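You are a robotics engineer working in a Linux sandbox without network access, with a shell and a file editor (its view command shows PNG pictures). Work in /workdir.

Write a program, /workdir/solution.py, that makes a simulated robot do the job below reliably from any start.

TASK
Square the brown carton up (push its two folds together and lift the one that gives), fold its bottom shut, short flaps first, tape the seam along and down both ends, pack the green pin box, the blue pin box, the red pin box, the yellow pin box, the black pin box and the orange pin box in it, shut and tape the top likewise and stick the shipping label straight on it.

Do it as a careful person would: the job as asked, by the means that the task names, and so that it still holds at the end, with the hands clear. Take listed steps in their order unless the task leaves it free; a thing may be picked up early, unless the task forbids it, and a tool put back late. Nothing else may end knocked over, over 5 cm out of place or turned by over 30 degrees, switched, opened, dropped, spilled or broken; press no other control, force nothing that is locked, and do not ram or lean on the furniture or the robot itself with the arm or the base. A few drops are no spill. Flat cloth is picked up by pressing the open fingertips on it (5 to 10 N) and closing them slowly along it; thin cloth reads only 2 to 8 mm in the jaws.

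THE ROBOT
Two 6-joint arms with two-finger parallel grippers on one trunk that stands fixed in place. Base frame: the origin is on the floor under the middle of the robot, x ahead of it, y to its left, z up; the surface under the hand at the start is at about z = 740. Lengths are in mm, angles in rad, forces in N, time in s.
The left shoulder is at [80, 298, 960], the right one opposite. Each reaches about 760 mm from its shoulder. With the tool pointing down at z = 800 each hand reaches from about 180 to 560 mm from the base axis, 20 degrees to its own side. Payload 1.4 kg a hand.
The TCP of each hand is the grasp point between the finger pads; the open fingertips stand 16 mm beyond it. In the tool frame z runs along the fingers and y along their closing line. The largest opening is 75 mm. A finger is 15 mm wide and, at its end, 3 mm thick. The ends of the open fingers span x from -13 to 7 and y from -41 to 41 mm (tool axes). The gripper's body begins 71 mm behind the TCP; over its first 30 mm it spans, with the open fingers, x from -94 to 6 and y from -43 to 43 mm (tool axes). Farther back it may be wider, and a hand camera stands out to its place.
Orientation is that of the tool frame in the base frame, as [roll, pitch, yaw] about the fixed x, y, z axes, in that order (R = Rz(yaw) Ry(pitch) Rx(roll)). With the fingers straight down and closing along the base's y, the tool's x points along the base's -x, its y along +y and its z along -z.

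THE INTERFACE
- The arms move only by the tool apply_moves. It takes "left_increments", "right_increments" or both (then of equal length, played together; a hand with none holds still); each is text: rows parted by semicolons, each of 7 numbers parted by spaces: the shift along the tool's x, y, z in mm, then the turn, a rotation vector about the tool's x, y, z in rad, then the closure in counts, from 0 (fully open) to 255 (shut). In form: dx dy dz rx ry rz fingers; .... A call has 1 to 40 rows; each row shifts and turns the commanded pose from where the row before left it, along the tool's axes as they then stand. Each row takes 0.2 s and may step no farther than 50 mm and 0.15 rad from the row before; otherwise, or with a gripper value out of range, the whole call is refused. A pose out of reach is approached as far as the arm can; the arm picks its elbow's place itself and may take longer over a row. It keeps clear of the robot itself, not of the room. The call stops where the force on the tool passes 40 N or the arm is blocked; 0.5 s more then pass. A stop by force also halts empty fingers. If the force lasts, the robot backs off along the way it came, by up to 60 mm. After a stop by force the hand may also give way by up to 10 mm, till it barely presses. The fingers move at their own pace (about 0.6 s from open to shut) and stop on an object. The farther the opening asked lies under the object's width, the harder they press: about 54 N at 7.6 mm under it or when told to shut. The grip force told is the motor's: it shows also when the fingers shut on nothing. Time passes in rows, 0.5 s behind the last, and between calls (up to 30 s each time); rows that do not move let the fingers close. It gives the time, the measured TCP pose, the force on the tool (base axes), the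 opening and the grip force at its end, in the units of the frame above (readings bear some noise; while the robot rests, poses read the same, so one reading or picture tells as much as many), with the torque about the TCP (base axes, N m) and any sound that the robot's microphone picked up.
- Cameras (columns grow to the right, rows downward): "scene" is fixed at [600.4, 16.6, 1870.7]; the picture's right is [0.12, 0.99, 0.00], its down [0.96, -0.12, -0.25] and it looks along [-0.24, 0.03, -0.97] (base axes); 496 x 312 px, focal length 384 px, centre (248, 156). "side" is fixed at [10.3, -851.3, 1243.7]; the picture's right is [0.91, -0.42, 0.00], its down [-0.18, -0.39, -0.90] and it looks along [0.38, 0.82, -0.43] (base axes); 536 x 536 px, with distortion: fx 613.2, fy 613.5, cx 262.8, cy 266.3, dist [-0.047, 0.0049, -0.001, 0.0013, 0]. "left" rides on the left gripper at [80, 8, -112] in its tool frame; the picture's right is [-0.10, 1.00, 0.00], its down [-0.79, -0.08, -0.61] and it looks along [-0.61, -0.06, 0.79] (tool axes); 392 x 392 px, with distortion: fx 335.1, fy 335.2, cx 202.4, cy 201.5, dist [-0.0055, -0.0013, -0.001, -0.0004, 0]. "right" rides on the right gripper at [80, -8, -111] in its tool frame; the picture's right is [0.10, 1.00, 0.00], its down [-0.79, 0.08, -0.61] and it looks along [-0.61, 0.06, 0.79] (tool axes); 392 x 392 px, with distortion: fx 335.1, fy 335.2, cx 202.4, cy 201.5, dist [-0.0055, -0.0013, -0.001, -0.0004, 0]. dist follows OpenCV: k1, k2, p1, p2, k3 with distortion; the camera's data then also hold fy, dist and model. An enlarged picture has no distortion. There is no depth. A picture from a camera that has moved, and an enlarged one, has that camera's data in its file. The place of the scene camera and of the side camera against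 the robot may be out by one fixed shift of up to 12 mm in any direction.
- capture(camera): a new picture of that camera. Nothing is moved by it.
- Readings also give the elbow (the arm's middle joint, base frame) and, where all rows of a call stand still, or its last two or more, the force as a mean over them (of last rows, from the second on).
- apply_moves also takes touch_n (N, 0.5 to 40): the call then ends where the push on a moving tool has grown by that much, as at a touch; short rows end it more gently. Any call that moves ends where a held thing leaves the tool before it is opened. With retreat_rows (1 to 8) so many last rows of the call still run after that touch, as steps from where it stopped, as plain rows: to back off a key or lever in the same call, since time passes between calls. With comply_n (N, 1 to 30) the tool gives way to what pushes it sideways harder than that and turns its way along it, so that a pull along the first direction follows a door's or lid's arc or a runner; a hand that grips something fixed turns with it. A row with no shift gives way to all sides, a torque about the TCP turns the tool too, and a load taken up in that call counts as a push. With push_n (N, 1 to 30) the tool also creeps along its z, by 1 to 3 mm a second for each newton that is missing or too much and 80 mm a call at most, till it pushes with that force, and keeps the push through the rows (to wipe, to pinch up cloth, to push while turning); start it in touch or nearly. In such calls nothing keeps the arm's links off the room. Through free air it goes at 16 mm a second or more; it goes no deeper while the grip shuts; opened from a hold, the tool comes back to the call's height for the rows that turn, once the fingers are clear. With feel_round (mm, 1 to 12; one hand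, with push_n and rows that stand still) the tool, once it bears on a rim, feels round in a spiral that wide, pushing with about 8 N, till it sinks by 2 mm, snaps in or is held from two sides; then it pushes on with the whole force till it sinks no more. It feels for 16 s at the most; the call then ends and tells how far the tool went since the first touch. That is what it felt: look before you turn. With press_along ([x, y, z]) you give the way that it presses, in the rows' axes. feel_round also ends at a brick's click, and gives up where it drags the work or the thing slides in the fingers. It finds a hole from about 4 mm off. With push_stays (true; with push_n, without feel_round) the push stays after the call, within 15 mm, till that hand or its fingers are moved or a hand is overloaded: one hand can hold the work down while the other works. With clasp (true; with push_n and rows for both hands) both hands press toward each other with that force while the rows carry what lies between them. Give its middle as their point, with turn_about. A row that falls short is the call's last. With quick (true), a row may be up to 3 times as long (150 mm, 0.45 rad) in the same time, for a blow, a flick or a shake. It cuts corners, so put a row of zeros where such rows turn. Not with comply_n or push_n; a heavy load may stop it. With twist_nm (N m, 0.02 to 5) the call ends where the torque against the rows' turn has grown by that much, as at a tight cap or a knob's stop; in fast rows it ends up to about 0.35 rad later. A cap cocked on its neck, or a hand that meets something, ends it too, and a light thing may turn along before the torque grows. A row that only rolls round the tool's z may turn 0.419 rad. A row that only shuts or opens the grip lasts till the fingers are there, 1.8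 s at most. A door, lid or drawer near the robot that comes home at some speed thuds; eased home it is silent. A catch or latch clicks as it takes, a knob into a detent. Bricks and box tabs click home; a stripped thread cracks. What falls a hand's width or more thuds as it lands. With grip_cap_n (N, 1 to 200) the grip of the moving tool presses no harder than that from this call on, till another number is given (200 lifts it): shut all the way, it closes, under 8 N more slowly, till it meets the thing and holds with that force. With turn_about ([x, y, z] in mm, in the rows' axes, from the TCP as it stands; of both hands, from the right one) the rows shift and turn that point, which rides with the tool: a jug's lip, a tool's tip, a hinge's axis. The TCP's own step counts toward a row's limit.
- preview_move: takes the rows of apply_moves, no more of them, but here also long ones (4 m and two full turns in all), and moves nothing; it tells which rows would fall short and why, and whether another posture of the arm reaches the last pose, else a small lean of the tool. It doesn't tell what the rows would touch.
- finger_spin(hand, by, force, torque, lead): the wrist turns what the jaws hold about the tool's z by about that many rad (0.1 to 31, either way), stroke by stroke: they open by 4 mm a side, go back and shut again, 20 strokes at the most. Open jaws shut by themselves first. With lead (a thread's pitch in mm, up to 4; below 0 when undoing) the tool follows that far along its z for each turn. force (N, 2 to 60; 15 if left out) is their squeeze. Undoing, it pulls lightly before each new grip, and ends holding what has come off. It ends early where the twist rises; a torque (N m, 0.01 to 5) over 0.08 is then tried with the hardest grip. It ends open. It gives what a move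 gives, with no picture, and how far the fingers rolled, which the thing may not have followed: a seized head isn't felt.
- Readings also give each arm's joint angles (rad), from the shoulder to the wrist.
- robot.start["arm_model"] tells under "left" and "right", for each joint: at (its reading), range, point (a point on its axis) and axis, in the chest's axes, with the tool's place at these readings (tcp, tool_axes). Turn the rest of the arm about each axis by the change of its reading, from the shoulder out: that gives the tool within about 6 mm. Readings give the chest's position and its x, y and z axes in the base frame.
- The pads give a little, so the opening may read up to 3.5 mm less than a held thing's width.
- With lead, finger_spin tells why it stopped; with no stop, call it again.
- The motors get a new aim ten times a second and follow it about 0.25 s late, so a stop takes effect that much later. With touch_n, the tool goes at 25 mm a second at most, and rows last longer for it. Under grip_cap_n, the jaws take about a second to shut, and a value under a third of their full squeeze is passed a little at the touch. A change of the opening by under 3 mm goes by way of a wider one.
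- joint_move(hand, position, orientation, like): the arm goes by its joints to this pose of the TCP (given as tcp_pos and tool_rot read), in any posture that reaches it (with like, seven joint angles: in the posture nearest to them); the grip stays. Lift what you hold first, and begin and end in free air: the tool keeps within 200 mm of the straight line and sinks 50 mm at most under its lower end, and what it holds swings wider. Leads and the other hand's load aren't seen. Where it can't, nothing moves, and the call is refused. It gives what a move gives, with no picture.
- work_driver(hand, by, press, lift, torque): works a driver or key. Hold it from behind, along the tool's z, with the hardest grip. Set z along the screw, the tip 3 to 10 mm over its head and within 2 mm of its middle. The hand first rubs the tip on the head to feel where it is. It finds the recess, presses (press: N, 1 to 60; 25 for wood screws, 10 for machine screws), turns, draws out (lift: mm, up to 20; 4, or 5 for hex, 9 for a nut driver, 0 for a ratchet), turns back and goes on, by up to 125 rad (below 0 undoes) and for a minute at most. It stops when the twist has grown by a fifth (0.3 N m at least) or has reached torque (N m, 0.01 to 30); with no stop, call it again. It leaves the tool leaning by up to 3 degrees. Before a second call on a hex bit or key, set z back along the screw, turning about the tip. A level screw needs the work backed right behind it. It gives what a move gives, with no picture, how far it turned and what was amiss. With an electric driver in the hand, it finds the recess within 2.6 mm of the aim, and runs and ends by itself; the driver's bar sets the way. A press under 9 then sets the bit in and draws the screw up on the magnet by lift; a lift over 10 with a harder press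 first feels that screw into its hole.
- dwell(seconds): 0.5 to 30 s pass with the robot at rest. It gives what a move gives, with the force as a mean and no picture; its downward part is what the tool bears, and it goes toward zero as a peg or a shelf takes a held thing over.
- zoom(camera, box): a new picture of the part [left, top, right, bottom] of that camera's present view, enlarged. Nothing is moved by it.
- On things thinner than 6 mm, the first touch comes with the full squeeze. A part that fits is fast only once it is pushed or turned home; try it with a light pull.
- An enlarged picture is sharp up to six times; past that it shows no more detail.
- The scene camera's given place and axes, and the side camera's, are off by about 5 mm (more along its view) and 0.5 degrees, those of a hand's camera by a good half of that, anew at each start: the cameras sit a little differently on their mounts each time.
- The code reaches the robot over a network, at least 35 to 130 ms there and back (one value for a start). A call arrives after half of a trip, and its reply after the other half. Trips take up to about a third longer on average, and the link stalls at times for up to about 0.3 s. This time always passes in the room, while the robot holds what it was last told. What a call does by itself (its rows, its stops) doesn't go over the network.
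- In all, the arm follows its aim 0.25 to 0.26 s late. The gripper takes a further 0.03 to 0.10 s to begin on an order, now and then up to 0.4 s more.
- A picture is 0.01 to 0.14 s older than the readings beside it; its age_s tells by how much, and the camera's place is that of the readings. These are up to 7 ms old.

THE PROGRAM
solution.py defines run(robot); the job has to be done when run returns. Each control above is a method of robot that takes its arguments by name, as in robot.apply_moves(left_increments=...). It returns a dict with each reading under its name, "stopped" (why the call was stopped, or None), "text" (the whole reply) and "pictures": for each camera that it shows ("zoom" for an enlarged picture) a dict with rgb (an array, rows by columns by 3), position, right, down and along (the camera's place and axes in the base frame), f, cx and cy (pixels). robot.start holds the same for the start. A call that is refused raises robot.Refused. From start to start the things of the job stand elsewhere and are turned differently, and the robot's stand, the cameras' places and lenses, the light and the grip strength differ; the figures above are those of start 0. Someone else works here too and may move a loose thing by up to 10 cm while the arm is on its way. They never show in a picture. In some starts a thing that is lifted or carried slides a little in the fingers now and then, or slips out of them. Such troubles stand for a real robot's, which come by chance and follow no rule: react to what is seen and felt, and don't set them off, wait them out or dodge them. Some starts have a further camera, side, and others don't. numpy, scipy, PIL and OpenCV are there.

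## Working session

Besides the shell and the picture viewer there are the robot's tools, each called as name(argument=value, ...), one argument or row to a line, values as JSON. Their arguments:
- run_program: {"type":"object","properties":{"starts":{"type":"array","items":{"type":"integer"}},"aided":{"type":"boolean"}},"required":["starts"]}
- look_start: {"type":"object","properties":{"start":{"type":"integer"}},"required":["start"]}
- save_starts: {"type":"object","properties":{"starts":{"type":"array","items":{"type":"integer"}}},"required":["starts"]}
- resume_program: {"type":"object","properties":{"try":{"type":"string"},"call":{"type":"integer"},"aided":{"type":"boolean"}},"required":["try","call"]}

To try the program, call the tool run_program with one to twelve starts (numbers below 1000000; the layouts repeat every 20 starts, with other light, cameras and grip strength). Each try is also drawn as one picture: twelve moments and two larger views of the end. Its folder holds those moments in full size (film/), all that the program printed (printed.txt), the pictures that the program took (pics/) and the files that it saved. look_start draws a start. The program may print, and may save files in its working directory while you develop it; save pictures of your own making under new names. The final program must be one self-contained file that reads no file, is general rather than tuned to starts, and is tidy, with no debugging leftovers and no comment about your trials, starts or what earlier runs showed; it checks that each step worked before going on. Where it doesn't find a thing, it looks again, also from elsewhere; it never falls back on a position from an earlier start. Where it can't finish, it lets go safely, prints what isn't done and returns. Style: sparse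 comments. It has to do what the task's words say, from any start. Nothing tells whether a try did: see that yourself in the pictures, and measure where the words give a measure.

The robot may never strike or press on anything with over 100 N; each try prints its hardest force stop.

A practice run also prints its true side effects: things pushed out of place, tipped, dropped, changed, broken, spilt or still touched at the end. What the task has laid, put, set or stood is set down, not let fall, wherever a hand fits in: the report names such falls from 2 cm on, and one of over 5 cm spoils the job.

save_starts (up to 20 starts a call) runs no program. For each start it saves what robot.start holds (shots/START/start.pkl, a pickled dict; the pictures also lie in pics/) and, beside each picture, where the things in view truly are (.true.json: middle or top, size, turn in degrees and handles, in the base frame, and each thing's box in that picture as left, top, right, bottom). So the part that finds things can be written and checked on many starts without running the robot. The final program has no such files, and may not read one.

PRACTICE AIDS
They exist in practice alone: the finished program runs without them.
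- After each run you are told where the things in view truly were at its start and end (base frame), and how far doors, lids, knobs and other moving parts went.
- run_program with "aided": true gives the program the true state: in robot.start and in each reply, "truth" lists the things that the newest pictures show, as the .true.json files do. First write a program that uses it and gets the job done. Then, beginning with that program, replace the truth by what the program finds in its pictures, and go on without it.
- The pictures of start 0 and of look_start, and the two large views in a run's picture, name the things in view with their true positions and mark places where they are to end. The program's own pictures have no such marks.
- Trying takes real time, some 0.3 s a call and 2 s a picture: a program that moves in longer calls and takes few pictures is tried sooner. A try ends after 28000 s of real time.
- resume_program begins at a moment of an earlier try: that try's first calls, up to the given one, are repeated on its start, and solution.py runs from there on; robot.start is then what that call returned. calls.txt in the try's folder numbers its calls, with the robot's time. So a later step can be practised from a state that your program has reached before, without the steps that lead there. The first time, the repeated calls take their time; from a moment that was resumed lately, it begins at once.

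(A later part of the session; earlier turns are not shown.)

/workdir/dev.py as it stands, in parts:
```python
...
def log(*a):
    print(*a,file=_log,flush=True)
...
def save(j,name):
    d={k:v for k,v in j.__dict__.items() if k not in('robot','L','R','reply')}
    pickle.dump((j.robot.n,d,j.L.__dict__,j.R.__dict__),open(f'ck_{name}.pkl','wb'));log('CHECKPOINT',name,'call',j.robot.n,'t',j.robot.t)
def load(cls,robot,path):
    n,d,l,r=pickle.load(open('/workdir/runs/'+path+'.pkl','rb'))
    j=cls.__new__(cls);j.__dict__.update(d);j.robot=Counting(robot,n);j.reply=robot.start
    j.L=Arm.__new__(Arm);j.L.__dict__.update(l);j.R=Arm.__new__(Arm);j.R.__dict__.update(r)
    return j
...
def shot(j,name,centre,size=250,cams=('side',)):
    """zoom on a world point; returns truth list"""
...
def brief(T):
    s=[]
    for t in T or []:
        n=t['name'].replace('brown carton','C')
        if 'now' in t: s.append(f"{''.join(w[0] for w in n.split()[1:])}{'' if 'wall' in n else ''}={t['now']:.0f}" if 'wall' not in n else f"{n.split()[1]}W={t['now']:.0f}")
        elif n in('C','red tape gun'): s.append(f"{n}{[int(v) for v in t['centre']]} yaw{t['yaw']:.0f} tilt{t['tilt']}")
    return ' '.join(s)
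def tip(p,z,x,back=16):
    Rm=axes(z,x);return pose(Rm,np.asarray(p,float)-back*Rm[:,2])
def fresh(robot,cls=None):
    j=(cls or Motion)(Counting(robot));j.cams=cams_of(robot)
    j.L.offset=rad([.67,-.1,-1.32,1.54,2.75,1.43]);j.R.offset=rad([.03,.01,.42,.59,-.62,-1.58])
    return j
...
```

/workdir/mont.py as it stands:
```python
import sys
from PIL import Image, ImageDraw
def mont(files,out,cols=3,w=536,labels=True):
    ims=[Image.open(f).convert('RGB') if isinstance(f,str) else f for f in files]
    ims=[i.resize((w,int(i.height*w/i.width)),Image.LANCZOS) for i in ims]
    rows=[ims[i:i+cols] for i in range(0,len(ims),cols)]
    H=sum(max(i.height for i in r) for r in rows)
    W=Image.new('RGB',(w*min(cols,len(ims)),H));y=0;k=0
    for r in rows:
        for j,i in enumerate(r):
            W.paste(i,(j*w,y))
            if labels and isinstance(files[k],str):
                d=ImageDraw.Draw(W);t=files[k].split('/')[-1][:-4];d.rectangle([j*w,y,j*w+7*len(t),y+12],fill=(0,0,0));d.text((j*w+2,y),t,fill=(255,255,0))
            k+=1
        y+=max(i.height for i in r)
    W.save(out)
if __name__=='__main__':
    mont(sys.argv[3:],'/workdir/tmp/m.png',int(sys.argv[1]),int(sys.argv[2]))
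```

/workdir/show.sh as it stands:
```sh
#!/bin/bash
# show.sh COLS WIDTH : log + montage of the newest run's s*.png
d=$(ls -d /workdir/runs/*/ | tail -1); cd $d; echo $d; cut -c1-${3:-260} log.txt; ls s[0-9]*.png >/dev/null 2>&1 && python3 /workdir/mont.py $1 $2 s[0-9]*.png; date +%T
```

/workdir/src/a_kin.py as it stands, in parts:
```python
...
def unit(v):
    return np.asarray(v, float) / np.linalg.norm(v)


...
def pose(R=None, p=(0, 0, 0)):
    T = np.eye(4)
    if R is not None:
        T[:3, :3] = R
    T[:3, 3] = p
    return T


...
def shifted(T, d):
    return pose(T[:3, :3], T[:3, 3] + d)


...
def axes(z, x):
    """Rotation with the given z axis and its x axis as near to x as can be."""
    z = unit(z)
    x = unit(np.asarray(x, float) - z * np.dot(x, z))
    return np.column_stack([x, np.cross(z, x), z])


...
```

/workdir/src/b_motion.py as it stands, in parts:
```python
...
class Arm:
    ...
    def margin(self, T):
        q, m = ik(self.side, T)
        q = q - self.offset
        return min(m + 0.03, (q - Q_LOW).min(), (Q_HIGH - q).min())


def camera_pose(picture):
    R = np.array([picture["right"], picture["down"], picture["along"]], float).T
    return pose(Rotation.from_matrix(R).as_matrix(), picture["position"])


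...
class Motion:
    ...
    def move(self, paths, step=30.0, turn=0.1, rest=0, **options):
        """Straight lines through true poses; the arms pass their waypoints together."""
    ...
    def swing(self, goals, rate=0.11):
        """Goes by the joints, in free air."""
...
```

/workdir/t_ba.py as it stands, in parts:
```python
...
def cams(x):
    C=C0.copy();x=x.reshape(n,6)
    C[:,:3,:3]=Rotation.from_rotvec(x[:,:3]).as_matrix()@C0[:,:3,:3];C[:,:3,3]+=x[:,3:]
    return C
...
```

View /workdir/tmp/m.png

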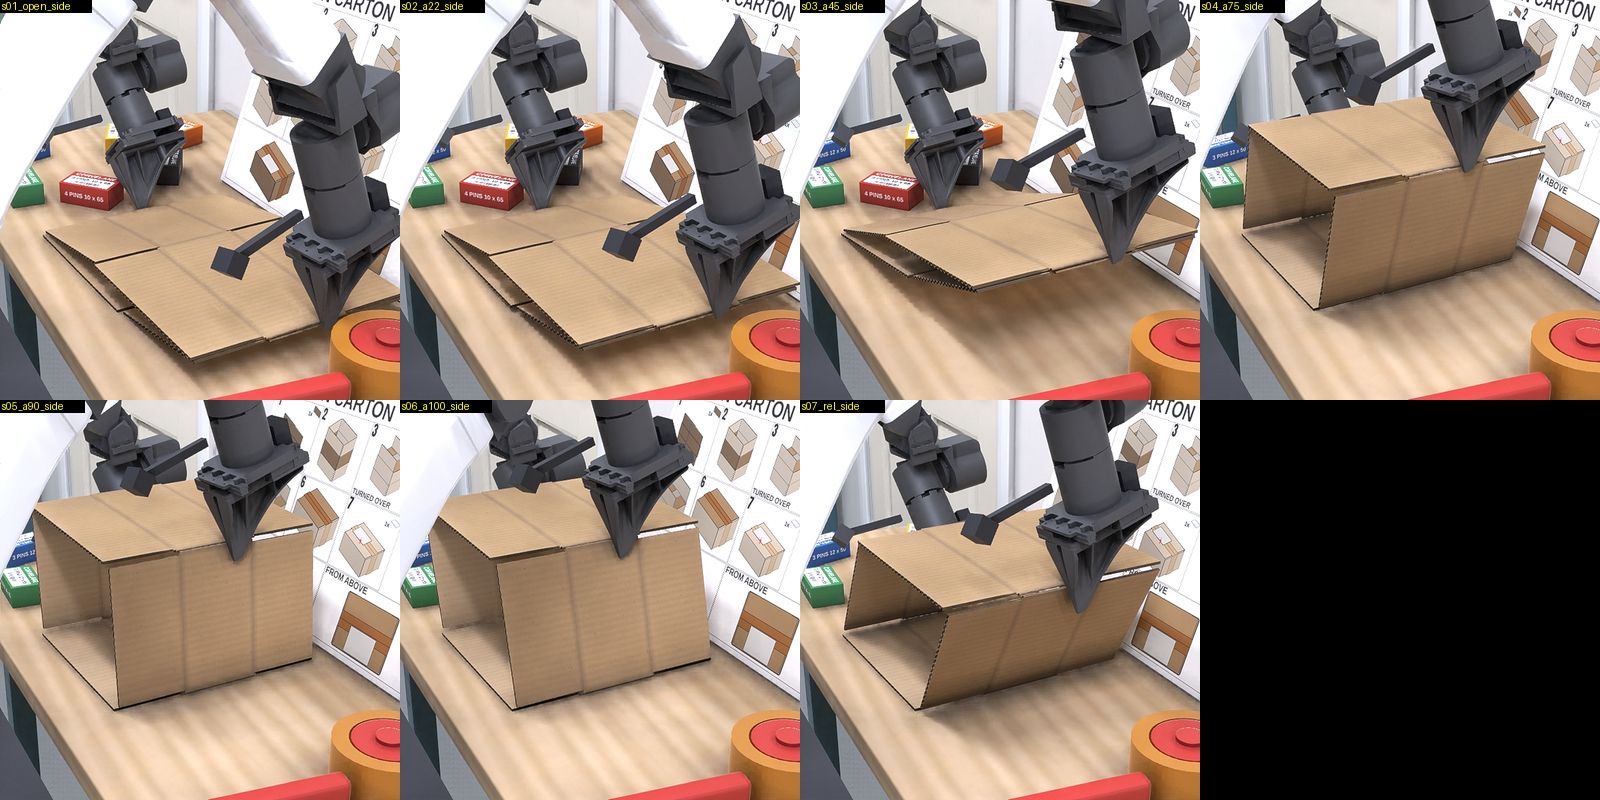

